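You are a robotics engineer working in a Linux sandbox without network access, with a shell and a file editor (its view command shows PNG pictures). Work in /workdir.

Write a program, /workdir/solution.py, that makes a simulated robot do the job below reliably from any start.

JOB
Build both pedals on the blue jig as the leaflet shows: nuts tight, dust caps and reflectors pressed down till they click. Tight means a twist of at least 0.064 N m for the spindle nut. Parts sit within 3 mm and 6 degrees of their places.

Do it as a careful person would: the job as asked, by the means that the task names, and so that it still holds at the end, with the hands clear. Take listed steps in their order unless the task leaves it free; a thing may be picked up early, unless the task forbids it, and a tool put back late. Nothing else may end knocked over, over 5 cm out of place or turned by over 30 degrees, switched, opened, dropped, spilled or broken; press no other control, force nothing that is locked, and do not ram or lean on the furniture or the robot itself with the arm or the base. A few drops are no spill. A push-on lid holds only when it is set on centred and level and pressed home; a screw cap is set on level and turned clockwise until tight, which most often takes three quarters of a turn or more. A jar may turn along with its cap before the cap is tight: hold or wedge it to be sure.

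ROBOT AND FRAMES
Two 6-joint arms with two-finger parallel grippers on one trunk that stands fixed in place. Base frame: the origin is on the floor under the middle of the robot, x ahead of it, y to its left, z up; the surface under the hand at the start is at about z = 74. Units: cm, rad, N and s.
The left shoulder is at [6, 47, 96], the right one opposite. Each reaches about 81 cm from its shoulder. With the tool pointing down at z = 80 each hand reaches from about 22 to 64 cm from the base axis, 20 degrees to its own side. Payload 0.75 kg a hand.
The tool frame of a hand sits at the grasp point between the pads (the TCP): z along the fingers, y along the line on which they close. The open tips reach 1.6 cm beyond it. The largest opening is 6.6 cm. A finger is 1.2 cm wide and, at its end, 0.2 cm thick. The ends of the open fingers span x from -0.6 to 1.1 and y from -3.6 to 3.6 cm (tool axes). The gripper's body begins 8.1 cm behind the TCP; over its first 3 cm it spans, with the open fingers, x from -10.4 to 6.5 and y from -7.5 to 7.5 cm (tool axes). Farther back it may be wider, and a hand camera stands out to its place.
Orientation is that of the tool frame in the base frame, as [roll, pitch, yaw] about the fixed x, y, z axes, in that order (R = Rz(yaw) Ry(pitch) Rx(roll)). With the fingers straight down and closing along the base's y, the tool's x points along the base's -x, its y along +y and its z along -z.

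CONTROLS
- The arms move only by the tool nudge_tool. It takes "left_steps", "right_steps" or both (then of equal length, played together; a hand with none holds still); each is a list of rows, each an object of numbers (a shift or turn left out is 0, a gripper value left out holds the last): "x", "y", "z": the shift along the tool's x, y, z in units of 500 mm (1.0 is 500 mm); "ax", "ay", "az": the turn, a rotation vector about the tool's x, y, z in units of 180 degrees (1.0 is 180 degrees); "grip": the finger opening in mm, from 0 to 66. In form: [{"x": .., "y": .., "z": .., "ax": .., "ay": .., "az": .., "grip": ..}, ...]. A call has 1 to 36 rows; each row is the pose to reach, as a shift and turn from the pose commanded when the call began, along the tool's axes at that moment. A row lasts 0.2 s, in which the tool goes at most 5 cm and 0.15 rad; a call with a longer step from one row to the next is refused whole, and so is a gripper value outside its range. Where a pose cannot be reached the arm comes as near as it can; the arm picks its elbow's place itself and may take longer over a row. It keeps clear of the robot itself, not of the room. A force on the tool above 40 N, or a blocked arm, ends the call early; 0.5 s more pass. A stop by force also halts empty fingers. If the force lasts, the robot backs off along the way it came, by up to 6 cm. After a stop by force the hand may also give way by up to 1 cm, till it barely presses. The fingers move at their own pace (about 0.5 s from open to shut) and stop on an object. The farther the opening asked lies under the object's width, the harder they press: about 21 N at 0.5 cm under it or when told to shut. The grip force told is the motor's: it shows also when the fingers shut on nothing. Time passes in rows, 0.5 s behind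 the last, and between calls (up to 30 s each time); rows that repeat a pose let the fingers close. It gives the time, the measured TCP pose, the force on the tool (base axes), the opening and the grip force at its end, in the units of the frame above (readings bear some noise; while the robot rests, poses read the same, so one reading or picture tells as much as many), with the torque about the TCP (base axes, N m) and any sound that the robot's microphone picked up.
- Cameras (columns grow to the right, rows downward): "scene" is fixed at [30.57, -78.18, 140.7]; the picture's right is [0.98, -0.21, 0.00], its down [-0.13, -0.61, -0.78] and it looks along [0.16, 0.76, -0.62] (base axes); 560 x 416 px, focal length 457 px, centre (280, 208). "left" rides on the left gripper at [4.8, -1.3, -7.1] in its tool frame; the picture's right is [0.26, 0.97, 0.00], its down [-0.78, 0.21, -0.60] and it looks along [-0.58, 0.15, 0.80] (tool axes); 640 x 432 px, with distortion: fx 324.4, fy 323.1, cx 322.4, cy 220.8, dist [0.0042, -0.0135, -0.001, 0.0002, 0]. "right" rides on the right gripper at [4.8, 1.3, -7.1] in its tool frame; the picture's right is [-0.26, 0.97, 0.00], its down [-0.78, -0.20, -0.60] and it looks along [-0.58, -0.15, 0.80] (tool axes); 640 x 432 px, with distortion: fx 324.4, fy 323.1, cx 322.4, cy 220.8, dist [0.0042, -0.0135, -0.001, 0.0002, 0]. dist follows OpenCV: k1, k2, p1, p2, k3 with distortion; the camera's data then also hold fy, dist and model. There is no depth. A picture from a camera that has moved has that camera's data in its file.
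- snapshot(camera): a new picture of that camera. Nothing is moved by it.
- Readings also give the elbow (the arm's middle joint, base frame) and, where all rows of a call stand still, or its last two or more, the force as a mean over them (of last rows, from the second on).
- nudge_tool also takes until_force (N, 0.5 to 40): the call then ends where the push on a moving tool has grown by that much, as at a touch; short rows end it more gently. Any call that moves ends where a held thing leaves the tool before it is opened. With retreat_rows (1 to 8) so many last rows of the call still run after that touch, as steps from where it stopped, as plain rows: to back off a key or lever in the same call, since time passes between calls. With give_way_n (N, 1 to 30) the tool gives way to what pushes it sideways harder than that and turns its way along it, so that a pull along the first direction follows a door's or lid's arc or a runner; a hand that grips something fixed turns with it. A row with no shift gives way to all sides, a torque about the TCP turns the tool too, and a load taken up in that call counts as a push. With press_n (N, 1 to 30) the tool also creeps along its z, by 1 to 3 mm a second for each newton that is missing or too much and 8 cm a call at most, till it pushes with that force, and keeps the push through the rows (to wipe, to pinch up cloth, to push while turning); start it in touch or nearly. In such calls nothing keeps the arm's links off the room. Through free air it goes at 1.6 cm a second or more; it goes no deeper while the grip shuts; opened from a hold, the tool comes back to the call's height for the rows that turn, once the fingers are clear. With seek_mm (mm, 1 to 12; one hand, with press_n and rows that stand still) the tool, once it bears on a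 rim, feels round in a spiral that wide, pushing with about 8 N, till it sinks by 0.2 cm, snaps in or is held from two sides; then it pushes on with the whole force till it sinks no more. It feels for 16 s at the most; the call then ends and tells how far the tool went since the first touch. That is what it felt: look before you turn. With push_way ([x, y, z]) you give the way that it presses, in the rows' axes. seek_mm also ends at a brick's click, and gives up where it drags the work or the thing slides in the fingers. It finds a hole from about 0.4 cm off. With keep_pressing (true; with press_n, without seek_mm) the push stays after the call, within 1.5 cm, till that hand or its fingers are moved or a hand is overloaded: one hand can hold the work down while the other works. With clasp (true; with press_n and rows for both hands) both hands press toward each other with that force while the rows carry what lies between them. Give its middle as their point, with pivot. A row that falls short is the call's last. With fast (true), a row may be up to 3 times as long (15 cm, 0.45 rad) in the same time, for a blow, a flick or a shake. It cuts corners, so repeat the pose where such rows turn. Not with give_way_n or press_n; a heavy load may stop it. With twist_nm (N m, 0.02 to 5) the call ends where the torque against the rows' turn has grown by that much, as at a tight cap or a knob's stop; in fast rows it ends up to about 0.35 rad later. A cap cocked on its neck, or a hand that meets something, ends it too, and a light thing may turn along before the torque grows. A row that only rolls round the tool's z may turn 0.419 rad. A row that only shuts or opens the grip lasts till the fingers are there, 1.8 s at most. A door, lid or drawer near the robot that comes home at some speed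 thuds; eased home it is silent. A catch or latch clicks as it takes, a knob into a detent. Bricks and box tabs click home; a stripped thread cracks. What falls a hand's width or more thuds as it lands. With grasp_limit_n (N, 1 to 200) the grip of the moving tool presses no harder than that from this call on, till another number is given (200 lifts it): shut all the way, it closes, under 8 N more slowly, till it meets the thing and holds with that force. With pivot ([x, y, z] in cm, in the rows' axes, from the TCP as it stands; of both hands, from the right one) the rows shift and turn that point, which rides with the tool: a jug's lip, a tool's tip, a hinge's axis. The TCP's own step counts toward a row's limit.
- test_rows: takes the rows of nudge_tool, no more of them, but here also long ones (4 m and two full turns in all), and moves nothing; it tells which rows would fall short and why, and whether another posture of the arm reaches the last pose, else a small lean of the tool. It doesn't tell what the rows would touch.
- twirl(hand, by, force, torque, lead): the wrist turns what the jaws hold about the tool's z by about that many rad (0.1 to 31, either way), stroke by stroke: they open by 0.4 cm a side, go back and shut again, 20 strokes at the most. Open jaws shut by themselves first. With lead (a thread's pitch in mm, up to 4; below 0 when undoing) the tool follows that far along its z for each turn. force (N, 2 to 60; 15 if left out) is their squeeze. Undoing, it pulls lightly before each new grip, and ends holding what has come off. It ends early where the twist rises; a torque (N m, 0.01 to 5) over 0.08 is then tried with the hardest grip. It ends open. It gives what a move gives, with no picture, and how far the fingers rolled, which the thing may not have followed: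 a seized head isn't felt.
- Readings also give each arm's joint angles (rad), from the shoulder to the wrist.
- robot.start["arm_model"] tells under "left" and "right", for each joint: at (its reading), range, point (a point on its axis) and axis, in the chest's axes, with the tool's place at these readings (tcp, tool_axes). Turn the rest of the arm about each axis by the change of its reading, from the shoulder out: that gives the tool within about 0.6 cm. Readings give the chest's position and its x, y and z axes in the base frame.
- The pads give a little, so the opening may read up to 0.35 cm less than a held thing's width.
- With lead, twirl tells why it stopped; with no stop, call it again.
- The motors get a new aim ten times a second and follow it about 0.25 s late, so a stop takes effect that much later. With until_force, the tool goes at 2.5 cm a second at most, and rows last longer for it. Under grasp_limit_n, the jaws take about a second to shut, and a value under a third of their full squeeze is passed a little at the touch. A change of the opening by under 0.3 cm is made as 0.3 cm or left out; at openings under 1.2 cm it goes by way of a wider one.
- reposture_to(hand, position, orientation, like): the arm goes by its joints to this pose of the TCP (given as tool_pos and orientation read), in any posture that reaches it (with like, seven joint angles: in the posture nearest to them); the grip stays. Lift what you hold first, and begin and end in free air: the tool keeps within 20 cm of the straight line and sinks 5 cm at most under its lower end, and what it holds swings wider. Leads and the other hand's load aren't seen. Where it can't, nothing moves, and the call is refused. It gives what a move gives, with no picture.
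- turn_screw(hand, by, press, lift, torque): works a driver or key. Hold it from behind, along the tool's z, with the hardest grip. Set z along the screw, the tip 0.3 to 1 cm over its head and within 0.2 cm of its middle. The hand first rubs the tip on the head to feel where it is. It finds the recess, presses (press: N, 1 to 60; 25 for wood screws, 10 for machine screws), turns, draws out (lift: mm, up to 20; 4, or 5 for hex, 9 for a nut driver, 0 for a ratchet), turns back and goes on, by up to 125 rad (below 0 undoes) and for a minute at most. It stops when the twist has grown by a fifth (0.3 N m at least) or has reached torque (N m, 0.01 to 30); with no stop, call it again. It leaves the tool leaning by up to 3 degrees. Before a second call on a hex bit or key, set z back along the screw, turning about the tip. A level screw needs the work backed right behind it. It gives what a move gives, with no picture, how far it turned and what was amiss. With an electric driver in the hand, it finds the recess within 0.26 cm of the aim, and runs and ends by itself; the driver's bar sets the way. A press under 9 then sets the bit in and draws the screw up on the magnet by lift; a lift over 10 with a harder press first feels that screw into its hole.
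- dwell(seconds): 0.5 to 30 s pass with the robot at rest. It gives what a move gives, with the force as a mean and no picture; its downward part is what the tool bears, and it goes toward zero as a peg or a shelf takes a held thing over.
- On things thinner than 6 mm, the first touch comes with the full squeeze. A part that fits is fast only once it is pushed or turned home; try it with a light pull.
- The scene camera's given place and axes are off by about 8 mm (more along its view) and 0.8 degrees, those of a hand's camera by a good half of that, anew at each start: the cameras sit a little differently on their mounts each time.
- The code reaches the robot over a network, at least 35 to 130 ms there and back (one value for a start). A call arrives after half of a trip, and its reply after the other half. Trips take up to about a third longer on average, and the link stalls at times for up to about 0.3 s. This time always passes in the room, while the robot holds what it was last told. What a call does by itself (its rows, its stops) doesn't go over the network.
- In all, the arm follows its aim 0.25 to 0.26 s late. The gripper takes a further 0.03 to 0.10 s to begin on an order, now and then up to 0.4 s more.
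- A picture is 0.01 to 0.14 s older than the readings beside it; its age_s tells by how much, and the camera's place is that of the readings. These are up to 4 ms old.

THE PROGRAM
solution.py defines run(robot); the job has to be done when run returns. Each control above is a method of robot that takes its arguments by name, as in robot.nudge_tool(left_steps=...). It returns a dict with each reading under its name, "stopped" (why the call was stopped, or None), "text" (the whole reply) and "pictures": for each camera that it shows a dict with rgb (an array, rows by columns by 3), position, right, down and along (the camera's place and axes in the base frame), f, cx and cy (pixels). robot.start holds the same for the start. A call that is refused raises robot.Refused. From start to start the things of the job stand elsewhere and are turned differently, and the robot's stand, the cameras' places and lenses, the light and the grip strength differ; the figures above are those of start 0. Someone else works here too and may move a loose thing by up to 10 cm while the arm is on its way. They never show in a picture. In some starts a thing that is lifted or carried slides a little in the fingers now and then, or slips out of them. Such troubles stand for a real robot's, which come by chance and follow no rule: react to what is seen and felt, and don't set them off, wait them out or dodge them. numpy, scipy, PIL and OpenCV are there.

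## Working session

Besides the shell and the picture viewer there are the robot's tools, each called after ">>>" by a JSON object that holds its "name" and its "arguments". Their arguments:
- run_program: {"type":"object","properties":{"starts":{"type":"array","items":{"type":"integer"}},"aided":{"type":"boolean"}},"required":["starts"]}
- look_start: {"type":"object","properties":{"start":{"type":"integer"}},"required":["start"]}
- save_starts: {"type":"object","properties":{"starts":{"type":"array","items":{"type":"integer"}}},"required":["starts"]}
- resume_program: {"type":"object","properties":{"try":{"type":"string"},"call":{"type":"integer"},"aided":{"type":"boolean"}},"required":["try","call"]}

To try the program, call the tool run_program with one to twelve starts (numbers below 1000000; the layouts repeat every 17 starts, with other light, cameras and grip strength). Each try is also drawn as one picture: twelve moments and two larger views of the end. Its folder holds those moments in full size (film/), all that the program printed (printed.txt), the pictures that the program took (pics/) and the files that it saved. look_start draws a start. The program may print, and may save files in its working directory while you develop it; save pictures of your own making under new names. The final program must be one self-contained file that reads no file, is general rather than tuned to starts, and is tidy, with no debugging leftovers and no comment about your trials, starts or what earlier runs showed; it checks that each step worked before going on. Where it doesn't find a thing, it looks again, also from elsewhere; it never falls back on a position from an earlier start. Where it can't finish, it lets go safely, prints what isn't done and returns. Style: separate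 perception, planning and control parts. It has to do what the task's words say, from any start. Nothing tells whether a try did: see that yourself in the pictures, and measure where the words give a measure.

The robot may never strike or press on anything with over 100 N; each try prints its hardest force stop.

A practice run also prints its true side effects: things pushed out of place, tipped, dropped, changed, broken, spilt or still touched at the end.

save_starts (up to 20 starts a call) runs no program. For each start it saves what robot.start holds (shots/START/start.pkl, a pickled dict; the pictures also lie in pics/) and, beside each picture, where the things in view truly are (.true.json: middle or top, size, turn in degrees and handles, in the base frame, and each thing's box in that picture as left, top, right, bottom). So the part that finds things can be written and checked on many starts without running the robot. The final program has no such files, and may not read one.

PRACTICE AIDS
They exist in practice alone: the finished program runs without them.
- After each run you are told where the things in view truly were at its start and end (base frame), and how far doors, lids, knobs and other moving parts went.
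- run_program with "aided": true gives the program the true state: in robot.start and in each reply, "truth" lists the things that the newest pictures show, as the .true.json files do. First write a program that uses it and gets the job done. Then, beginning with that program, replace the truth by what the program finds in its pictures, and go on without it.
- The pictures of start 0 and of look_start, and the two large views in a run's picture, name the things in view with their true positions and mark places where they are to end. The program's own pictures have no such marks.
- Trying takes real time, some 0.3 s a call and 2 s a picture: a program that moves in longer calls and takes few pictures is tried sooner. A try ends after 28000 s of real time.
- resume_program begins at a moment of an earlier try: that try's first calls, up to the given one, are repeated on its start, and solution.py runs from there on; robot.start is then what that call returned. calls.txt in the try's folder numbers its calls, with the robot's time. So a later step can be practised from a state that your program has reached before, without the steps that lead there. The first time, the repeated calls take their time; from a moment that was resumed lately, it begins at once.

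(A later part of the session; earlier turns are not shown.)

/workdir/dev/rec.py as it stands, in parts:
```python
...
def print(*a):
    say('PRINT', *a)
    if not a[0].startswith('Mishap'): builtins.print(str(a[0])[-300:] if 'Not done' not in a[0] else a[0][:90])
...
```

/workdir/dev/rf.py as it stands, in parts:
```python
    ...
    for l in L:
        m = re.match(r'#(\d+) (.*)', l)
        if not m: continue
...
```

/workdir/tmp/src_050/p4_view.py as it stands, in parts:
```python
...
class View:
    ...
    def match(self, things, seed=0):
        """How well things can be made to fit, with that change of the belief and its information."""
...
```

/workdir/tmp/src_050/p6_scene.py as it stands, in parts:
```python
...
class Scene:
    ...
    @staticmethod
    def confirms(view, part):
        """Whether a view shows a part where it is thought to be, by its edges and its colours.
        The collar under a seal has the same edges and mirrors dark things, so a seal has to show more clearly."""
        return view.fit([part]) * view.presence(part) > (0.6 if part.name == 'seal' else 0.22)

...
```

View /workdir/tmp/a.png

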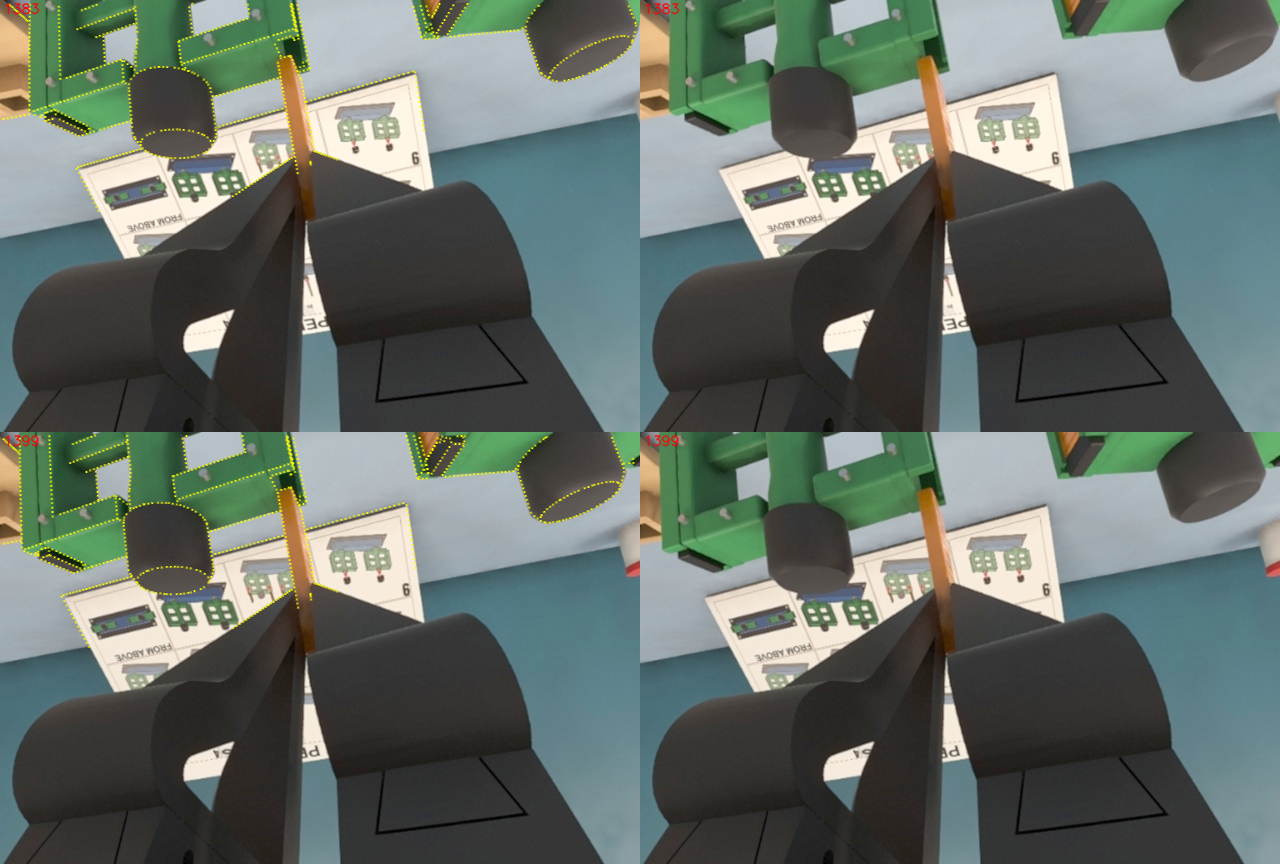

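```bash
cd /workdir; cat src/p2_things.py | sed -n 1,122p; cat dev/vs.py
```

```text
TABLE = 74.0
TRAY_HEIGHT = 1.4
JIG_TOP = 3.1
SOCKET_Y = 6.8
SOCKET_FLOOR = 1.2
PEG_HEIGHT = 0.9
SPINDLE_LENGTH = 12.6
SHOULDER_RADIUS = 0.88
HALF_FLAT = 31.5 * DEG
FRAME_TOP = 8.31
CHANNEL_X = 4.3
REFLECTOR_LENGTH = 6.2
WASHER_RADIUS = 0.8
NUT_HOME = 11.67
NUT_PITCH = 0.125
CAP_HEIGHT = 2.0
FINGER_TIP = 1.6

# Where the left tray holds its parts, from the middle of its row of rings; the right one mirrors it.
TRAY_PLACES = {'spindle': (15.2, -8.7, 0), 'seal': (0, -8.7, PEG_HEIGHT), 'inner bearing': (0, -2.9, PEG_HEIGHT),
               'outer bearing': (0, 2.9, PEG_HEIGHT), 'washer': (0, 8.7, PEG_HEIGHT), 'nut': (7.2, -8.7, PEG_HEIGHT),
               'reflector 1': (7.2, 3.1, 0), 'reflector 2': (7.2, 8.9, 0)}


def tray_shape(side):
    solids = [box((-3.47, 19.42), (-12.34 * side, 12.56 * side), (-TRAY_HEIGHT, 0), 'wood'),
              cylinder(1.7, (0, 0.37), 'white', (15.26, 4.32 * side)),
              cylinder(0.5, (0, 2.4), 'white', (15.26, 4.32 * side), 8)]
    for name, (x, y, z) in TRAY_PLACES.items():
        y *= side
        if z:
            solids.append(cylinder(0.6, (0, z - 0.01), 'steel', (x, y), 8))
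        else:
            half_x, half_y, top = (1.3, 1.4, 1.5) if name == 'spindle' else (1.1, 0.7, 1.4)
            solids.append(box((x - half_x, x + half_x), (y - half_y, y + half_y), (0, top), 'wood'))
    return Shape(solids, outlined=2)


def jig_shape():
    """The plate, the block, its sockets and screws, and last the place of its lettering."""
    solids = [box(3.59, 10.81, (0, 0.5), 'plate'), box(1.83, 9.2, (0.5, JIG_TOP), 'jig')]
    for end in (-1, 1):
        solids.append(box(0.77, (end * SOCKET_Y - 0.89, end * SOCKET_Y + 0.89), (1, JIG_TOP + 0.003), 'socket'))
        solids += [cylinder(0.44, (0.1, 0.56), 'screw', (x, end * 10.01), 12) for x in (-2.81, 2.81)]
    return Shape(solids + [box(0.8, 3.6, (1, JIG_TOP + 0.003), 'jig')], outlined=len(solids))


def leaflet_shape():
    """The leaning card, from the middle of its foot."""
    corners = [(x + back, y, z) for x, z in ((0, 0), (15, 26)) for y in (-21.2, 21.2) for back in (0, 0.4)]
    return Shape([(np.array(corners, float), 'white')])


def body_shape():
    """The pedal body, with its barrel along z and its channels at the ends of x.
    The barrel is a little short, so that the bearing in its bore shows."""
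    solids = [cylinder(1.28, (0, 1.55), 'green'), cylinder((1.28, 0.91), (1.55, 2.6), 'green'),
              cylinder(0.91, (2.6, 6.4), 'green'), cylinder((0.91, 1.03), (6.4, 7.25), 'green'),
              cylinder(1.03, (7.25, 8.7), 'green'), cylinder(0.87, (8.3, 8.703), 'bore')]
    for end in (-1, 1):
        for x, y, z in (((1.03, 4), 0.99, (7.48, FRAME_TOP)), ((1.03, 4), 0.99, (0.69, 1.47)),
                        ((0.9, 3.5), 0.28, (4.11, 4.87)), ((3.45, 4), 0.99, (1.47, 7.48)),
                        ((4, 4.75), 0.75, (1.45, 2)), ((4, 4.75), (0.75, 0.99), (1.45, FRAME_TOP)),
                        ((4, 4.75), (-0.75, -0.99), (1.45, FRAME_TOP)), ((4.6, 4.75), (0.56, 0.75), (2, FRAME_TOP)),
                        ((4.6, 4.75), (-0.56, -0.75), (2, FRAME_TOP))):
            solids.append(box(end * np.array(x), y, z, 'green'))
    return Shape(solids)


def finger_shape(side):
    """One finger in the tool's axes, with the gap shut; its wedge gives edges and its root only hides."""
    wedge = [(x, y, FINGER_TIP) for x in (-0.17, 0.82) for y in (0, 0.18)]
    wedge += [(-1.79, 0.44, -3), (-1.79, 2.18, -3), (1.32, 0.44, -3), (1.74, 2.18, -3)]
    root = [(-1.6, 0.42, -2.4), (1.6, 0.42, -2.4), (-1.6, 2.0, -2.4), (1.7, 2.1, -2.4), (2.6, 0.5, -3.2),
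            (2.7, 2.9, -3.2), (0, 3.4, -4), (2.7, 0.8, -8), (2.7, 3.6, -8), (-3.4, 0.8, -8), (-3.4, 3.6, -8)]
    return Shape([(np.array(points) * [1, side, 1], 'finger') for points in (wedge, root)], outlined=1)


def spindle_shape():
    """The spindle, foot down. Its shoulder is round, with a flat toward each end of x."""
    arcs = [(*rz(angle)[:2, 0] * end * SHOULDER_RADIUS, z)
            for angle in np.linspace(HALF_FLAT, math.pi - HALF_FLAT, 9) for end in (1, -1) for z in (1.2, 2.05)]
    return Shape([cylinder(0.69, (0, 1.2), 'shiny'), (np.array(arcs), 'nut'), cylinder(1.05, (2.05, 2.35), 'shiny'),
                  cylinder(0.59, (2.35, 3.3), 'shiny'), cylinder((0.59, 0.36), (3.3, 10), 'shiny'),
                  cylinder(0.36, (10, 11.4), 'shiny'), cylinder(0.36, (11.4, SPINDLE_LENGTH), 'steel')])


SHAPES = {
    'spindle': spindle_shape(),
    'seal': ring_shape(0.3, 0.6, (1.08, 'black')),
    'inner bearing': ring_shape(0.5, 0.6, (1.07, 'steel'), (0.93, 'blue'), (0.73, 'steel')),
    'outer bearing': ring_shape(0.5, 0.39, (0.81, 'steel'), (0.67, 'red'), (0.52, 'steel')),
    'washer': ring_shape(0.2, 0.4, (WASHER_RADIUS, 'brass')),
    'nut': ring_shape(0.6, 0.43, (0.74, 'nut'), sides=6),
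    'cap': Shape([cylinder(1.29, (0, 1.62), 'black'), cylinder((1.29, 1.09), (1.62, CAP_HEIGHT), 'black'),
                  cylinder(1.03, (-0.003, 1.8), 'hollow')], outlined=2, bore='blind'),
    'reflector': Shape([box(0.21, 0.64, (0, 5.6), 'orange'), box(0.22, 0.66, (5.6, REFLECTOR_LENGTH), 'black')]),
    'body': body_shape()}

# The least turn about z, in degrees, after which a part looks the same; the others are round.
PERIODS = {'spindle': 180, 'nut': 60, 'reflector': 180, 'body': 180}

# How a part rests steadily on a level top, and how else it may land there.
UPRIGHT, INVERTED, LYING, LYING_TURNED = np.eye(3), ry(math.pi), ry(90 * DEG), ry(90 * DEG) @ rz(90 * DEG)
RESTS = {kind: [UPRIGHT] for kind in SHAPES} | {'spindle': [ry(93.7 * DEG), UPRIGHT], 'reflector': [LYING],
                                                'cap': [UPRIGHT, INVERTED, LYING]}
LANDINGS = {kind: [LYING] for kind in SHAPES} | {'spindle': [], 'reflector': [LYING_TURNED], 'cap': [],
                                                 'body': [ry(1 * DEG) @ LYING_TURNED, LYING, INVERTED]}


def resting(shape, axes, spot):
    """The pose in which a shape with some axes has its middle over a spot and touches the spot's level."""
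    middle = axes @ shape.middle
    return pose(spot - [middle[0], middle[1], (shape.points @ axes[2]).min()], axes)


def flipped(shape, place):
    """The pose of a shape that is turned end for end about its middle."""
    axes = place[:3, :3]
    pivot = EZ if abs(axes[2, 2]) < 0.1 else axes[:, np.argmax(np.abs(axes[2, :2]))]
    return pose(apply(place, shape.middle), turn(math.pi * pivot) @ axes) @ pose(-shape.middle)

"""vs.py RUN cols scale [S/][r]N[:x,y,w,h] ...   (S/ switches to another start; 'r' = no overlay; N snaps to the nearest earlier picture)"""
import sys, cv2, numpy as np, glob, os
if os.path.exists('/workdir/tmp/a.png'): os.remove('/workdir/tmp/a.png')
run = sorted(glob.glob(f'/workdir/runs/{sys.argv[1]}' + ('' if 'start' in sys.argv[1] else '*')))[-1]; cols, sc = int(sys.argv[2]), float(sys.argv[3]); ims = []; crop = None
for a in sys.argv[4:]:
    if '/' in a: s, a = a.split('/'); run = run.split('_start')[0] + '_start' + s
    n, *c = a.split(':'); crop = list(map(int, c[0].split(','))) if c and c[0] else None if c else crop
    k = max(int(os.path.basename(f)[:-4]) for f in glob.glob(run + '/v/*.npy') if int(os.path.basename(f)[:-4]) <= int(n.lstrip('r')))
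    im = cv2.imread(f"{run}/v/{k}.jpg"); im = ((im / 255.) ** .72 * 255).astype(np.uint8); x, y, w, h = crop or (0, 0, 640, 432)
    im = cv2.resize(im[y:y + h, x:x + w], None, fx=sc, fy=sc, interpolation=cv2.INTER_CUBIC if sc > 1 else cv2.INTER_AREA)
    if n[0] != 'r':
        for p in np.load(f'{run}/v/{k}.npy'): cv2.circle(im, tuple((((p - [x, y] + .5) * sc - .5) * 16).clip(-9e4, 9e4).astype(int).tolist()), 10 if sc > 1 else 6, (0, 255, 255), -1, cv2.LINE_AA, 4)
    cv2.putText(im, str(k), (3, 13), 0, .45, (0, 0, 255), 1, 16); ims.append(im)
h, w = max(i.shape[0] for i in ims), max(i.shape[1] for i in ims)
W = np.zeros((h * ((len(ims) + cols - 1) // cols), w * cols, 3), np.uint8)
for j, im in enumerate(ims): W[j // cols * h:j // cols * h + im.shape[0], j % cols * w:j % cols * w + im.shape[1]] = im
cv2.imwrite('/workdir/tmp/a.png', W)
```

```bash
cd /workdir; python dev/vs.py 050_start154 4 4 1368:250,20,100,210 1377:250,20,100,210 1383:250,20,100,210 1447:250,20,100,210; ls runs/050_start154/film
```

```text
00_0s.png
01_79s.png
02_143s.png
03_256s.png
04_402s.png
05_642s.png
06_925s.png
07_1141s.png
08_1411s.png
09_1834s.png
10_2259s.png
11_2737s.png
```

View /workdir/tmp/a.png

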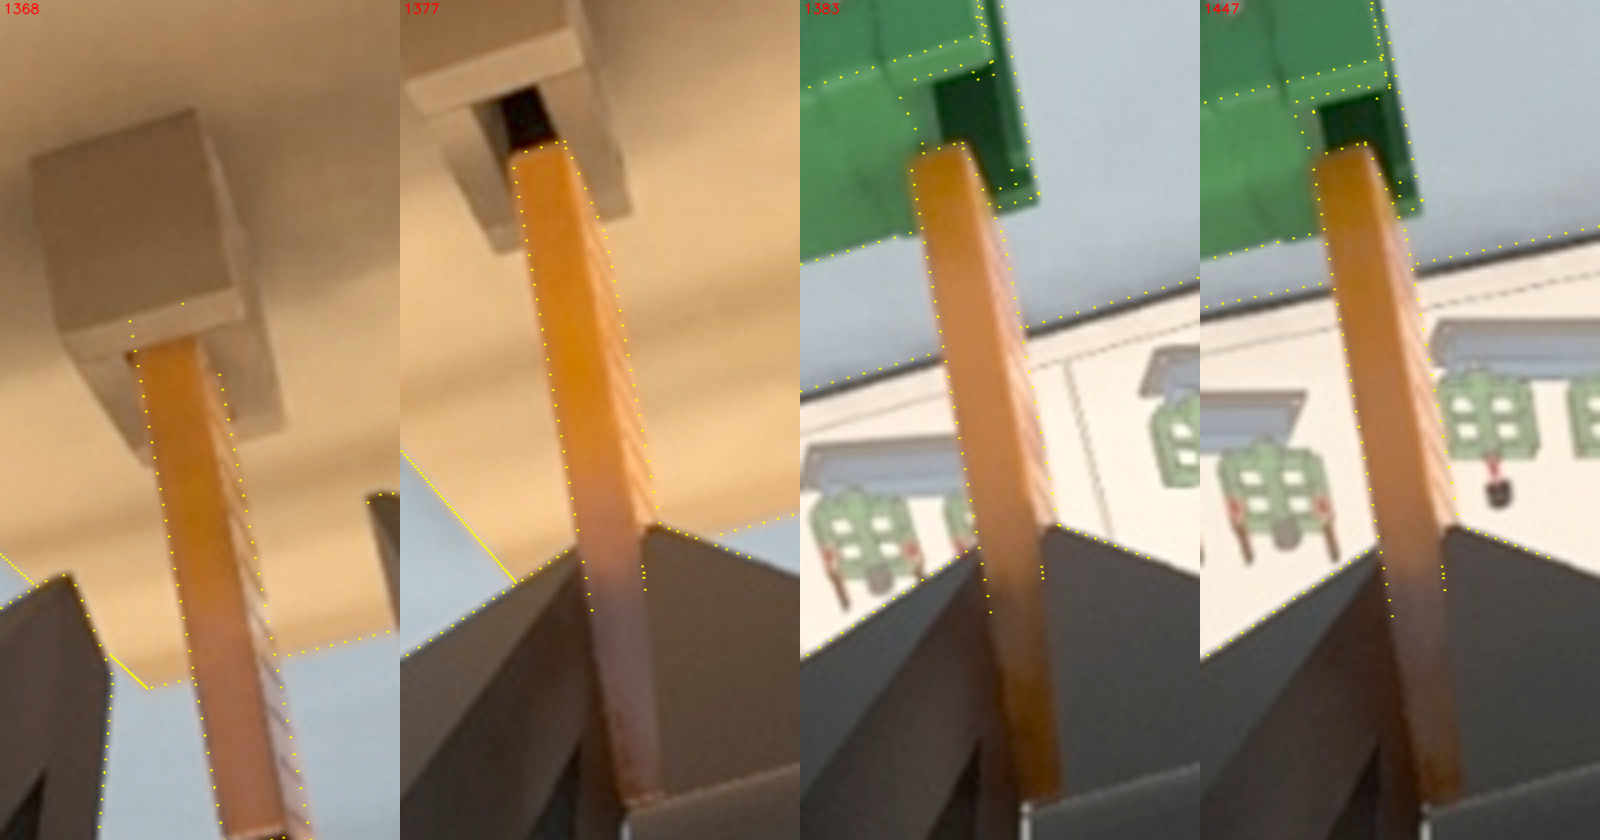

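```bash
cd /workdir; cat > dev/fe.py <<'EOF'
"""fe.py RUN start call [n]: feels of one insertion"""
import sys, re
run, s, c = sys.argv[1:4]; n = int(sys.argv[4]) if len(sys.argv) > 4 else 10; on = False; out = []
for l in open(f'/workdir/runs/{run}_start{s}/log.txt'):
    m = re.match(r'#(\d+) (.*)', l)
    if not m: continue
    if int(m[1]) >= int(c) and m[2].startswith('INSERT'):
        if on: break
        on = True
    if not on: continue
    if m[2].startswith('  track refl'): tr = re.sub(r'[\[\]\(\),]|array|track reflector', '', m[2]); tr = re.sub(' +', ' ', tr)
    if m[2].startswith('  track body'): b = ' '.join(m[2].split()[-4:])
    if m[2].startswith(' feel'): out.append('#' + m[1] + re.sub(' +', ' ', m[2][5:]) + ' |' + tr + ' | ' + b)
    if m[2].startswith(('MISHAP', 'heard', 'confirms')): out.append('#' + m[1] + ' ' + m[2])
    if m[2].startswith(('MISHAP', 'PRESS')): break
print('==', s); print('\n'.join(out if len(out) <= n + 3 else out[:n] + ['...'] + out[-3:]))
EOF
python dev/fe.py 050 159 1564 8; python dev/fe.py 050 162 1454 6;  python dev/fe.py 050 163 1402 6; python dev/fe.py 050 164 1347 6; python dev/fe.py 050 165 1264 6; python dev/fe.py 050 161 1311 6;  python dev/fe.py 050 160 1585 6; python dev/fe.py 050 157 1377 5
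```

```text
== 159
#1570 [-0.94 0.19] h 8.84 up 0.01 F [ 4.9 -5.4 -0.2] | 0.81/74 2.17 -0.01 3.55 107.83 -107.09 -34.18 | tilt 0 yaw 57
#1573 [ 0.31 -0.01] h 8.57 up 0.03 F [-0.8 -0.6 7.1] | 0.85/74 2.2 -0.04 3.4 106.45 -106.79 -35.63 | tilt 3 yaw 58
#1576 [-2.42 0.09] h 8.61 up 0.01 F [ 0.8 -0.1 3.8] | 0.78/73 2.22 -0.06 3.32 105.99 -106.48 -36.46 | tilt 2 yaw 58
#1579 [ 0.17 -0.06] h 8.65 up 0.01 F [-1. -0.5 5.1] | 0.82/74 2.22 -0.07 3.26 105.65 -106.32 -37.12 | tilt 1 yaw 59
#1582 [-0.47 0.3 ] h 8.66 up 0.01 F [-0.9 -0.2 4.5] | 0.82/72 2.23 -0.08 3.22 105.51 -106.25 -37.41 | tilt 2 yaw 59
#1585 [-0.97 0.44] h 8.67 up 0.02 F [-2.1 2.7 4.7] | 0.80/72 2.23 -0.09 3.17 105.26 -106.06 -37.78 | tilt 2 yaw 59
#1588 [-0.92 -0.86] h 8.70 up 0.01 F [-2.5 -0.4 4.8] | 0.81/73 2.24 -0.09 3.14 105.03 -105.91 -38.14 | tilt 2 yaw 60
#1591 [-1.5 0.49] h 8.70 up 0.01 F [-3.3 1.8 3.7] | 0.85/72 2.25 -0.1 3.11 104.9 -105.81 -38.34 | tilt 2 yaw 60
...
#1625 [ 1.58 -0.83] h 8.85 up 0.00 F [-3.2 0.9 4.8] | 0.81/74 2.26 -0.11 3.03 104.94 -105.99 -38.43 | tilt 3 yaw 66
#1628 [ 2.37 -0.46] h 8.93 up 0.00 F [-1.2 0.2 4.7] | 0.80/74 2.25 -0.11 3.04 105.13 -106.15 -38.19 | tilt 3 yaw 66
#1629 MISHAP the reflector does not go in
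== 162
#1460 [0.22 0.76] h 8.93 up 0.02 F [ 5. -4.7 -0.4] | 0.67/76 1.83 -0.05 3.64 -109.6 -110.31 28.93 | tilt 0 yaw 49
#1463 [1.14 1.12] h 8.68 up 0.06 F [ 0.2 -1.4 5.4] | 0.72/78 1.86 -0.07 3.47 -109.11 -108.66 30.17 | tilt 3 yaw 51
#1467 [ 0.2 -0.13] h 8.70 up 0.05 F [ 0.2 -0.7 4.3] | 0.68/76 1.9 -0.09 3.37 -108.43 -107.8 30.84 | tilt 2 yaw 53
#1471 [-0.6 -1.68] h 8.71 up 0.04 F [ 0. -1.4 3.9] | 0.67/76 1.92 -0.1 3.31 -108.25 -107.62 31.06 | tilt 2 yaw 54
#1475 [-0.76 -0.68] h 8.76 up 0.03 F [ 0.5 -1.6 5. ] | 0.70/46 1.93 -0.11 3.24 -107.82 -107.06 31.47 | tilt 2 yaw 54
#1479 [2.53 0.21] h 8.83 up 0.05 F [-2.2 0.7 5.1] | 0.69/63 1.93 -0.12 3.23 -108.06 -107.27 31.15 | tilt 3 yaw 54
...
#1520 [ 2.69 -1.78] h 9.00 up 0.01 F [ 0.4 -0.6 4. ] | 0.63/80 2. -0.16 2.96 -106.69 -105.36 32.24 | tilt 1 yaw 57
#1524 [ 1.18 -1.94] h 8.95 up 0.01 F [ 0.4 -0.9 4.2] | 0.65/74 2. -0.16 2.96 -106.74 -105.41 32.18 | tilt 2 yaw 55
#1525 MISHAP the reflector does not go in
== 163
#1408 [-0.33 -0.72] h 8.81 up 0.00 F [ 7.8 3.8 -0.6] | 0.74/84 1.9 0.07 3.66 -108.81 -109.14 32.53 | tilt 0 yaw 143
#1411 [-0.89 -0.31] h 8.69 up 0.03 F [0.1 0.6 8.6] | 0.73/81 1.91 0.07 3.59 -108.31 -108.71 33.38 | tilt 3 yaw 145
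#1415 [ 1.74 -2.44] h 8.75 up 0.02 F [ 1.3 -0.9 6.2] | 0.73/79 1.92 0.07 3.52 -107.86 -108.29 34.06 | tilt 3 yaw 147
#1418 [ 2.54 -0.75] h 8.78 up 0.01 F [ 1.9 -0.4 4. ] | 0.71/74 1.93 0.08 3.48 -107.53 -108.05 34.51 | tilt 1 yaw 148
#1421 [-1. 0.69] h 8.76 up 0.03 F [ 0.7 -0.6 3.9] | 0.75/59 1.96 0.07 3.46 -107.01 -107.55 34.87 | tilt 2 yaw 145
#1424 [0.56 1.78] h 8.75 up 0.04 F [ 1. -0.5 4.5] | 0.71/80 1.95 0.08 3.46 -107.23 -107.74 34.85 | tilt 2 yaw 145
...
#1462 [-4.73 -3.18] h 7.58 up 0.02 F [-1.2 -2.3 7.2] | 0.59/47 1.88 0.12 3.46 -109.02 -109.41 33.81 | tilt 3 yaw 143
#1465 [-4.13 -3.65] h 7.61 up 0.03 F [-2.5 -2. 7. ] | 0.78/43 0.8 -0.28 4.71 -123.05 -123.94 -4.85 | tilt 4 yaw 146
#1466 MISHAP the reflector does not go in
== 164
#1353 [1.12 2.61] h 9.13 up 0.03 F [ 6.4 3.5 -0.7] | 0.77/90 3.02 0.04 3.13 -99.47 -99.6 43.6  | tilt 1 yaw -18
#1356 [-0.2 1.47] h 8.62 up 0.01 F [1.6 1.3 6.5] | 0.83/89 3.02 0.05 3.12 -99.53 -99.69 43.54 | tilt 2 yaw -18
#1361 [ 0.12 -0.95] h 8.60 up 0.03 F [0.8 0.1 6.9] | 0.86/86 3.01 0.05 3.11 -99.51 -99.74 43.63 | tilt 2 yaw -17
#1365 [ 2.36 -3.44] h 8.41 up 0.04 F [3.4 0.8 4.1] | 0.81/87 3.01 0.04 3.07 -99.28 -99.41 43.84 | tilt 2 yaw -19
#1368 [-0.15 0.42] h 8.62 up 0.02 F [1.2 0.1 4.2] | 0.85/89 3.01 0.05 3.06 -99.24 -99.48 43.93 | tilt 1 yaw -17
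#1373 [-1.34 0.6 ] h 8.63 up 0.03 F [2.6 1.2 5.5] | 0.78/89 3.01 0.05 3.05 -99.24 -99.44 43.91 | tilt 2 yaw -17
...
#1440 confirms False reflector ['refle 0.06/27'] presence 0.10
#1442 confirms False reflector ['refle 0.21/29'] presence 0.06
#1442 MISHAP the reflector is not in its place
== 165
#1270 [2.08 0.65] h 8.90 up 0.02 F [ 4.6 -3.7 -0.3] | 0.65/65 1.4 0.17 4.6 -120.95 -121.66 18.1  | tilt 0 yaw 173
#1273 [ 1.44 -0.6 ] h 7.44 up 0.02 F [ 6.2 -5. 5. ] | 0.66/99 1.22 0.23 4.83 -124.6 -124.8 14.22 | tilt 0 yaw 173
#1278 [ 1.5 -2.25] h 7.25 up 0.03 F [ 2.3 -2.8 12.3] | 0.64/78 1.34 0.17 4.9 -123.06 -123.74 15.09 | tilt 2 yaw 175
#1283 [ 0.95 -1.71] h 7.26 up 0.05 F [ 7.2 -5.8 3.2] | 0.71/95 1.37 0.19 4.89 -122.84 -123.62 15.78 | tilt 2 yaw 178
#1288 [-0.9 -2.08] h 7.24 up 0.04 F [-3.8 2.2 5. ] | 0.72/60 1.39 0.2 4.88 -122.71 -123.55 16.12 | tilt 1 yaw 178
#1292 [-1.53 -1.04] h 7.28 up 0.04 F [ 0.3 -0.8 3.7] | 0.68/89 1.4 0.2 4.87 -122.62 -123.47 16.38 | tilt 1 yaw 179
...
#1335 confirms False reflector ['refle 0.21/32'] presence 0.14
#1337 confirms False reflector ['refle 0.19/27'] presence 0.22
#1337 MISHAP the reflector is not in its place
== 161
#1317 [-7.17 4.97] h 8.33 up 0.00 F [ 0.2 -0.4 0.3] | 0.77/133 4.74 0.04 1.29 65.17 -73.16 -68.63 | tilt 1 yaw -124
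#1321 [ 0.73 -2.2 ] h 5.94 up -0.08 F [-2.6 4.3 1.8] | 0.74/74 5.39 0.07 1.61 62.71 -70.91 -71.27 | tilt 1 yaw -111
#1325 confirms False reflector ['refle 0.17/14'] presence 0.19
#1327 confirms False reflector ['refle 0.01/18'] presence 0.18
#1327 MISHAP the reflector is not in its place
== 160
#1591 [ 4.44 -2.76] h 8.18 up 0.01 F [-7.2 4.3 -0.5] | 0.67/53 1.69 0.24 5.13 -124.97 -124.53 15.33 | tilt 0 yaw -128
#1594 MISHAP the left arm was stopped
== 157
#1383 [ 0.47 -0.86] h 8.94 up -0.02 F [0.7 0.2 1.9] | 0.68/106 2.01 -0.03 3.94 -113.49 -110.07 25.96 | tilt 0 yaw -24
#1390 [-3.11 -4.53] h 6.00 up -0.01 F [0.1 0.5 1. ] | 0.70/68 2.15 -0.01 3.79 -115.48 -107.97 26.27 | tilt 1 yaw -26
#1394 [-4.19 -5.7 ] h 5.99 up 0.02 F [1.5 0.3 1.9] | 0.51/61 2.69 0.06 3.51 -109.66 -107.31 31.15 | tilt 2 yaw -30
#1397 [-4.72 -5.55] h 6.19 up 0.02 F [-2.5 -2.3 4.2] | 0.40/65 2.78 0.07 3.47 -108.1 -107.64 31.94 | tilt 4 yaw -35
#1401 [-5.07 -4.86] h 6.16 up 0.02 F [-2.8 -0.9 8.5] | 0.45/87 2.78 0.07 3.47 -108.09 -107.65 31.93 | tilt 5 yaw -41
...
#1436 [-9.62 0.07] h 5.90 up 0.06 F [0.2 1.6 8.5] | 0.42/52 3.21 -0.01 3.1 -105.36 -103.52 33.25 | tilt 5 yaw -86
#1439 [-8.43 -0.12] h 5.97 up 0.07 F [-1. 3.5 28.8] | 0.24/79 3.21 -0.01 3.1 -105.36 -103.53 33.25 | tilt 5 yaw -82
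#1443 confirms True reflector ['refle 0.77/87'] presence 0.85
```

```bash
cd /workdir; cat src/p4_view.py
```

```text
# ======================================================================================
# Perception: fitting the models to a picture
# ======================================================================================

class Outline:
    """Points along the edges that a thing should show, with the colour step expected across each."""

    def __init__(self, thing, points, normals, steps, creases):
        self.thing, self.points, self.normals, self.steps, self.creases = thing, points, normals, steps, creases
        self.targets = self.strengths = self.residuals = np.zeros(len(points))

    def support(self):
        """The share of the outline that the picture bears out."""
        weights = np.where(self.creases, 0.3, 1.0)
        found = np.minimum(2 * self.strengths, 1) * (np.abs(self.residuals) < 1.5)
        return float(weights @ found / (weights.sum() + 3))


class View:
    """One picture, the frame of the camera that took it and the things that may show in it."""

    def __init__(self, picture, camera, things):
        self.rgb, self.camera, self.things, self.belief = picture['rgb'], camera, things, camera.belief
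        self.focal = np.array([picture['f'], picture.get('fy', picture['f'])])
        self.centre = np.array([picture['cx'], picture['cy']])
        self.dist = np.array(picture.get('dist', np.zeros(5)), float)
        self.size = np.array(self.rgb.shape[1::-1])
        self.features = colour_features(self.rgb)
        self.count = 0

    def _distort(self, flat):
        k1, k2, p1, p2, k3 = self.dist
        x, y = flat[..., 0], flat[..., 1]
        r2 = np.minimum(x * x + y * y, 2.5)
        tangent = np.stack([2 * p1 * x * y + p2 * (r2 + 2 * x * x), p1 * (r2 + 2 * y * y) + 2 * p2 * x * y], -1)
        return flat * (1 + r2 * (k1 + r2 * (k2 + r2 * k3)))[..., None] + tangent

    def project(self, local):
        """Pixels of points given in the camera's frame."""
        return self._distort(local[..., :2] / np.maximum(local[..., 2:], 0.5)) * self.focal + self.centre

    def rays(self, pixels):
        """Unit rays in the camera's frame through pixels."""
        seen = flat = (pixels - self.centre) / self.focal
        for _ in range(2):
            flat = flat + seen - self._distort(flat)
        return unit(np.concatenate([flat, np.ones_like(flat[..., :1])], -1))

    def pixels(self, points):
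        """Pixels of points given in the base frame."""
        return self.project(apply(inverse(self.camera.pose), points))

    def inside(self, pixels, margin=3):
        return np.all((pixels > margin) & (pixels < self.size - 1 - margin), axis=-1)

    def on_level(self, pixels, height):
        """Where the rays through pixels meet a level plane."""
        camera = self.camera.pose
        rays = self.rays(np.asarray(pixels, float)) @ camera[:3, :3].T
        return camera[:3, 3] + rays * ((height - camera[2, 3]) / np.minimum(rays[..., 2:], -1e-3))

    def cast(self, pixels, delta, without=None):
        """Depth, thing (-1 for none), solid, face and colour that the models show at pixels."""
        rays, camera = self.rays(pixels), self.camera.placed(delta)[0]
        depth, hits = np.full(len(rays), np.inf), np.full((4, len(rays)), -1)
        hits[3] = COLOUR_ID['table']
        for k, thing in enumerate(self.things):
            eye = inverse(thing.placed(delta)[0]) @ camera
            reach, solid, face = thing.shape.cast(eye[:3, 3], rays @ eye[:3, :3].T)
            nearer = (reach < depth) & (thing is not without)
            depth[nearer] = reach[nearer]
            hits[:, nearer] = np.stack([np.full(len(rays), k), solid, face, thing.shape.colours[solid]])[:, nearer]
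        return (depth, *hits)

    def silhouette(self, solids, place, mask=None):
        """A mask of the pixels that solids cover at a pose."""
        mask = np.zeros(self.rgb.shape[:2], np.uint8) if mask is None else mask
        local = inverse(self.camera.pose) @ place
        for points in solids:
            seen = apply(local, points)
            if seen[:, 2].max() > 1:
                corners = np.round(16 * self.project(seen).clip(-4000, 4000)).astype(np.int32)
                cv2.fillConvexPoly(mask, cv2.convexHull(corners), 1, shift=4)
        return mask

    def _edge_points(self, thing, camera, delta, spacing):
        """Evenly spaced points on a thing's edges within the picture, with their solids and normals."""
        shape, local = thing.shape, inverse(camera) @ thing.placed(delta)[0]
        edges = shape.visible_edges(inverse(local)[:3, 3])
        ends = shape.points[shape.ends[edges]]
        lengths = np.linalg.norm(np.diff(self.project(apply(local, ends)), axis=1)[:, 0], axis=1).clip(1e-6, 900)
        total = np.concatenate([[0], np.cumsum(lengths)])
        marks = np.arange(spacing / 2, total[-1], spacing)
        edge = np.searchsorted(total, marks) - 1
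        share = ((marks - total[edge]) / lengths[edge])[:, None]
        points = ends[edge, 0] * (1 - share) + ends[edge, 1] * share
        seen = apply(local, points)
        pixels = self.project(seen)
        tangents = unit(self.project(apply(local, points + 0.01 * unit(ends[edge, 1] - ends[edge, 0]))) - pixels)
        keep = self.inside(pixels) & (seen[:, 2] > 2)
        return [a[keep] for a in (points, pixels, tangents[:, ::-1] * [1, -1], np.linalg.norm(seen, axis=1),
                                  shape.owners[edges[edge]])]

    def outlines(self, things, delta, spacing=3.0):
        """The outlines of things as the camera should see them, without their hidden stretches."""
        camera = self.camera.placed(delta)[0]
        parts = [self._edge_points(thing, camera, delta, spacing) for thing in things]
        points, pixels, normals, depths, solids = map(np.concatenate, zip(*parts))
        owners = np.repeat([self.things.index(thing) for thing in things], [len(part[0]) for part in parts])
        probes = pixels + np.array([-0.5, 0.5, -1.6, 1.6])[:, None, None] * normals
        reach, thing, solid, face, colour = (a.reshape(4, -1) for a in self.cast(probes.reshape(-1, 2), delta))
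        own = ((thing == owners) & (solid == solids) & (np.abs(reach - depths) < 0.03 * depths))[:2]
        covered = (reach[:2] < depths - 0.03 * depths).any(0)
        crease = colour[2] == colour[3]
        broken = (np.abs(np.minimum(reach[0], 999) - np.minimum(reach[1], 999)) > 0.3) | (own.all(0) & (face[0] != face[1]))
        usable = own.any(0) & ~covered & (colour[:2] == colour[2:]).all(0)
        usable &= ~crease | (broken & np.isin(colour[2], CREASED))
        outward, steps = np.where(own[0], 1.0, -1.0)[:, None], NOMINAL[colour[3]] - NOMINAL[colour[2]]
        crease |= np.isin(colour[2:], GLINTING).any(0) | (np.linalg.norm(steps, axis=1) < 0.15)
        steps = np.where(crease[:, None], [0.2, 0, 0], steps * outward)
        chosen = [(one, usable & (owners == self.things.index(one))) for one in things]
        return [Outline(one, points[k], (normals * outward)[k], steps[k], crease[k]) for one, k in chosen if k.sum() >= 5]

    @functools.lru_cache(maxsize=5)
    def _slopes(self, scale):
        """Colour steps to the right and downward, blurred to a scale."""
        blurred = cv2.GaussianBlur(self.features, (0, 0), scale) * (2.5 * math.hypot(scale, 1.2) / 8)
        return cv2.Sobel(blurred, -1, 1, 0), cv2.Sobel(blurred, -1, 0, 1)

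    def _response(self, outline, pixels, scale):
        """How well the colour steps at pixels (points by trials by 2) match those of the outline.
        Where the hue changes as it should, shade may make either side the brighter one."""
        where = np.ascontiguousarray(pixels, np.float32)
        right, down = (cv2.remap(s, where, None, cv2.INTER_LINEAR) for s in self._slopes(scale))
        normals, size = outline.normals[:, None, None].astype(np.float32), np.linalg.norm(outline.steps, axis=1)[:, None]
        across = right * normals[..., 0] + down * normals[..., 1]
        along = np.einsum('ijk,ik->ij', across, (outline.steps / size).astype(np.float32))
        hue = np.linalg.norm(outline.steps[:, 1:], axis=1, keepdims=True) + 1e-6
        tint = np.einsum('ijk,ik->ij', across[..., 1:], (outline.steps[:, 1:] / hue).astype(np.float32))
        shaded = np.hypot(tint, across[..., 0]) * np.clip(tint / (0.3 * hue), 0, 1) * (hue > 0.2)
        along = np.where(outline.creases[:, None], np.linalg.norm(across, axis=2), np.maximum(along, shaded))
        purity = along ** 2 / (np.sum(right ** 2 + down ** 2, axis=2) + 4e-4)
        return along, np.minimum(along / (0.6 * size), 1) * purity

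    def _motion(self, outline, delta):
        """The outline's pixels, their change with a twist of the thing, and that twist per row."""
        (camera, carried), (place, jacobian) = self.camera.placed(delta), outline.thing.placed(delta)
        points = apply(place, outline.points)
        x, y, z = (local := apply(inverse(camera), points)).T
        slope = np.array([[1 / z, 0 * z, -x / z ** 2], [0 * z, 1 / z, -y / z ** 2]]).transpose(2, 0, 1)
        slope = slope * self.focal[:, None] @ camera[:3, :3].T
        return self.project(local), np.concatenate([slope, np.cross(points[:, None], slope)], 2), jacobian - carried

    def _match(self, outline, delta, reach):
        """Looks along each normal for the nearest edge of the right colours."""
        pixels = self._motion(outline, delta)[0]
        offsets = np.arange(-reach - 1, reach + 1.1, 0.5)
        along, score = self._response(outline, pixels[:, None] + offsets[:, None] * outline.normals[:, None], 0.8)
        peaks = (along[:, 2:-2] >= along[:, 1:-3]) & (along[:, 2:-2] > along[:, 3:-1])
        best = np.argmax(score[:, 2:-2] * peaks * np.exp(-(offsets[2:-2] / reach) ** 2), axis=1) + 2
        rows = np.arange(len(best))
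        before, peak, after = (along[rows, best + k] for k in (-2, 0, 2))
        fine = np.clip((before - after) / np.minimum(2 * (before - 2 * peak + after), -1e-6), -0.5, 0.5)
        outline.targets = np.sum(pixels * outline.normals, axis=1) + offsets[best] + fine
        outline.strengths = score[rows, best] * peaks[rows, best - 2]

    def _step(self, outlines, delta, tolerance):
        """One robust Gauss-Newton step; each outline may be a little wider or larger than its model."""
        information, pull = np.zeros_like(self.belief.cov), np.zeros_like(delta)
        for outline in outlines:
            pixels, motion, twist = self._motion(outline, delta)
            outline.residuals = outline.targets - np.sum(pixels * outline.normals, axis=1)
            weights = outline.strengths * np.where(outline.creases, 0.4, 1) / (1 + (outline.residuals / tolerance) ** 2) ** 2
            weights = weights / (0.6 ** 2 * (1 + weights.sum() / 40))
            growth = np.sum((pixels - pixels.mean(0)) * outline.normals, axis=1) * 0.025 / outline.thing.shape.radius
            rows = np.column_stack([np.einsum('ij,ijk->ik', outline.normals, motion), outline.residuals,
                                    np.full(len(weights), 0.4), growth])
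            sums = rows.T @ (rows * weights[:, None])
            sums = sums[:7, :7] - sums[:7, 7:] @ np.linalg.solve(sums[7:, 7:] + np.eye(2), sums[7:, :7])
            information += twist.T @ sums[:6, :6] @ twist
            pull += twist.T @ sums[:6, 6]
        cov = self.belief.cov
        return np.linalg.solve(np.eye(len(delta)) + cov @ information, cov @ (pull + information @ delta)), information

    def _search(self, outlines, rng):
        """Tries many poses that the belief allows, from coarse to fine, and returns the best."""
        zero = self.belief.zero()
        values, vectors = np.linalg.eigh(self.belief.cov)
        root = vectors * np.sqrt(np.maximum(values, 0))
        every = max(1, sum(len(o.points) for o in outlines) // 200)
        few = [Outline(o.thing, *(a[::every] for a in (o.points, o.normals, o.steps, o.creases))) for o in outlines]
        starts, motions = zip(*[(p, m @ (t @ root)) for p, m, t in (self._motion(o, zero) for o in few)])
        stacked = np.concatenate(motions).reshape(-1, len(zero))
        _, sizes, modes = np.linalg.svd(stacked / math.sqrt(len(stacked) / 2), full_matrices=False)
        modes, sizes = modes[:7], sizes[:7]
        best, width = np.zeros((1, len(sizes))), 1.4 * sizes[0]
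        while width > 1.5:
            scale = float(2 ** np.clip(round(math.log2(width / 4)), 0, 3))
            trials = best[rng.integers(len(best), size=700)]
            trials[1:] += rng.normal(size=(699, len(sizes))) * np.minimum(width / np.maximum(sizes, 1e-6), 1.2)
            score = -0.003 * np.sum(trials ** 2, axis=1) * sum(len(o.points) for o in few)
            for outline, start, motion in zip(few, starts, motions):
                pixels = start[:, None] + (motion @ modes.T @ trials.T).transpose(0, 2, 1)
                score += np.where(outline.creases, 0.3, 1) @ self._response(outline, pixels, scale)[1]
            best, width = trials[np.argsort(-score)[:8]], width / 2.2
        return root @ modes.T @ best[0]

    def match(self, things, seed=0):
        """How well things can be made to fit, with that change of the belief and its information."""
        delta, information = self.belief.zero(), np.zeros_like(self.belief.cov)
        outlines = self.outlines(things, delta) if things else []
        if outlines:
            delta = self._search(outlines, np.random.default_rng(seed))
            for passes in (((7, 4.0), (5, 2.5)), ((4, 1.8), (3, 1.3), (2, 1.0))):
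                outlines = self.outlines(things, delta)
                for reach, tolerance in passes:
                    for outline in outlines:
                        self._match(outline, delta, reach)
                    for _ in range(2):
                        delta, information = self._step(outlines, delta, tolerance)
        counts = [len(outline.points) for outline in outlines]
        self.count = sum(counts)
        return np.dot(counts, [outline.support() for outline in outlines]) / max(self.count, 1), delta, information

    def fit(self, things, least=0.45):
        """Fits things together and, if the picture bears them out, takes the fit into the belief."""
        support, delta, information = self.match(things)
        if support >= least:
            self.belief.commit(delta, information)
        return support

    def track(self, thing, doubts, about=None, least=0.45):
        """Fits a thing that may have moved, allowing for the least of some doubts that gives a good fit."""
        before, best = self.belief.cov, (-np.inf,)
        for k, doubt in enumerate(doubts):
            self.belief.cov = before.copy()
            thing.loosen(doubt, about)
            support, delta, information = self.match([thing])
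            if support - 0.05 * k > best[0]:
                best = support - 0.05 * k, support, delta, information, self.belief.cov
            if support > 0.72:
                break
        _, support, delta, information, cov = best
        self.belief.cov = cov if support >= least else before
        if support >= least:
            self.belief.commit(delta, information)
        return support

    def _inner_pixels(self, thing, place):
        pixels = np.argwhere(cv2.erode(self.silhouette(thing.shape.solids, place), np.ones((3, 3), np.uint8)))
        return pixels[::len(pixels) // 600 + 1]

    def likeness(self, thing, delta):
        """How well the light and shade within a thing agree with its model, lit from above."""
        place = self.camera.pose @ inverse(self.camera.placed(delta)[0]) @ thing.placed(delta)[0]
        pixels = self._inner_pixels(thing, place)
        _, owner, solid, face, colour = self.cast(pixels[:, ::-1].astype(float), delta)
        own = owner == self.things.index(thing)
        if own.sum() < 20:
            return 0.0
        upward = np.array([thing.shape.planes[s][f, :3] for s, f in zip(solid[own], face[own])]) @ place[2, :3]
        errors = self.features[(*pixels[own].T, 0)] - NOMINAL[colour[own], 0] - 0.17 * upward
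        return math.exp(-np.mean(np.abs(errors - np.median(errors))) / 0.07)

    def presence(self, thing):
        """The share of a thing's pixels whose colour is more like its own than like that of what lies behind it.
        It is about a half where the colours don't tell."""
        pixels, weights = self._inner_pixels(thing, thing.pose), np.array([0.2, 1, 1])
        front, behind = (self.cast(pixels[:, ::-1].astype(float), self.belief.zero(), without)[4] for without in (None, thing))
        seen, telling = self.features[(*pixels.T,)], np.square(NOMINAL[front] - NOMINAL[behind]) @ weights > 0.2 ** 2
        nearer = np.square(seen - NOMINAL[front]) @ weights < np.square(seen - NOMINAL[behind]) @ weights
        return (np.sum(nearer & telling) + 8) / (np.sum(telling) + 16)
```

```bash
cd /workdir; for a in "165 1250 1271" "160 1570 1595" "161 1296 1322"; do set -- $a; echo == $1; awk -v a=$2 -v b=$3 '{n=substr($1,2)+0} n>=a && n<=b' runs/050_start$1/log.txt | grep -E "track refl|grip|plan|STOP|heard" | sed 's/array//g; s/  */ /g' | cut -c1-130 | tail -n 11; done
```

```text
== 165
#1250 track reflector 0.75/122 reflector free [59.5 40.3 78.5] tilt 0 yaw 86
#1255 track reflector 0.62/152 reflector free [59.5 40.3 78.5] tilt 0 yaw 86
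#1262 grip 0 gap 0.4 N 24.1 Fz 0.6 tz 0.02
#1264 track reflector 0.63/103 (([1.68, 0. , 3.9 ]), ([-110.81, -111.77, 27.97]))
#1264 plan 0.6 left final pt [0. 0. 3.2] skew 0 way 0 az -4 lean 29 at [59. 40.1 82.1] -> az -97 lean 28 at [49.8 8.6 88.4]
#1266 track reflector 0.86/95 (([1.45, 0.17, 4.35]), ([-127.01, -117.36, 17.69]))
#1268 track reflector 0.64/85 (([1.4 , 0.18, 4.59]), ([-121.13, -121.73, 18.06]))
#1270 track reflector 0.65/65 (([1.4 , 0.17, 4.6 ]), ([-120.95, -121.66, 18.1 ]))
== 160
#1572 track reflector 0.86/54 reflector free [57.4 29.6 78.4] tilt 0 yaw 83
#1572 plan 1.0 left final pt [0. 0. 3.2] skew 0 way 0 az -7 lean 30 at [57.1 29.6 79.7] -> az -39 lean 30 at [56.6 11.3 88.6]
#1574 track reflector 0.87/85 reflector free [57.4 29.7 78.4] tilt 1 yaw 87
#1576 track reflector 0.89/119 reflector free [57.4 29.6 78.5] tilt 1 yaw 82
#1579 track reflector 0.74/138 reflector free [57.3 29.6 78.5] tilt 2 yaw 82
#1583 grip 0 gap 0.41 N 24.6 Fz -0.1 tz -0.07
#1585 track reflector 0.71/78 (([2.01, 0.01, 3.94]), ([-108.68, -111.77, 29.71]))
#1585 plan 0.4 left final pt [0. 0. 3.2] skew 0 way 0 az -8 lean 31 at [57. 29.5 82.4] -> az -39 lean 30 at [56.6 11.2 88.6]
#1587 track reflector 0.61/53 (([1.97, 0. , 3.89]), ([-110.76, -110.91, 29.24]))
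#1589 track reflector 0.63/51 (([1.88, 0.06, 4.32]), ([-115.06, -115.83, 24.41]))
#1591 track reflector 0.67/53 (([1.69, 0.24, 5.13]), ([-124.97, -124.53, 15.33]))
== 161
#1297 track reflector 0.74/130 reflector free [41.7 28. 78.5] tilt 0 yaw 98
#1301 track reflector 0.60/158 reflector free [41.9 28.2 78.5] tilt 1 yaw 94
#1308 grip 0 gap 0.4 N 29.6 Fz 0.2 tz -0.07
#1311 track reflector 0.44/78 (([ 2.24, -0.01, 3.74]), ([ 111.11, -102.34, -36.96]))
#1311 plan 1.1 left final pt [0. 0. 3.2] skew 0 way 0 az -172 lean 37 at [41.9 27.8 81.6] -> az -49 lean 37 at [50. -4.6 88.5]
#1313 track reflector 0.53/82 (([3.37, 0.38, 2.45]), ([ 93.49, -90.8 , -43.45]))
#1315 track reflector 0.61/123 (([3.89, 0.22, 1.84]), ([ 81.45, -83.54, -55.28]))
#1317 track reflector 0.77/133 (([4.74, 0.04, 1.29]), ([ 65.17, -73.16, -68.63]))
#1321 track reflector 0.74/74 (([5.39, 0.07, 1.61]), ([ 62.71, -70.91, -71.27]))
```

```bash
cd /workdir; python dev/vs.py 050_start165 6 2.2 1264:240,0,130,240 1266 1268 1273 1278 1335 160/1585 1587 1589 1591 1594 1600 161/1311 1313 1315 1317 1321 1325
```

```text
(no output)
```

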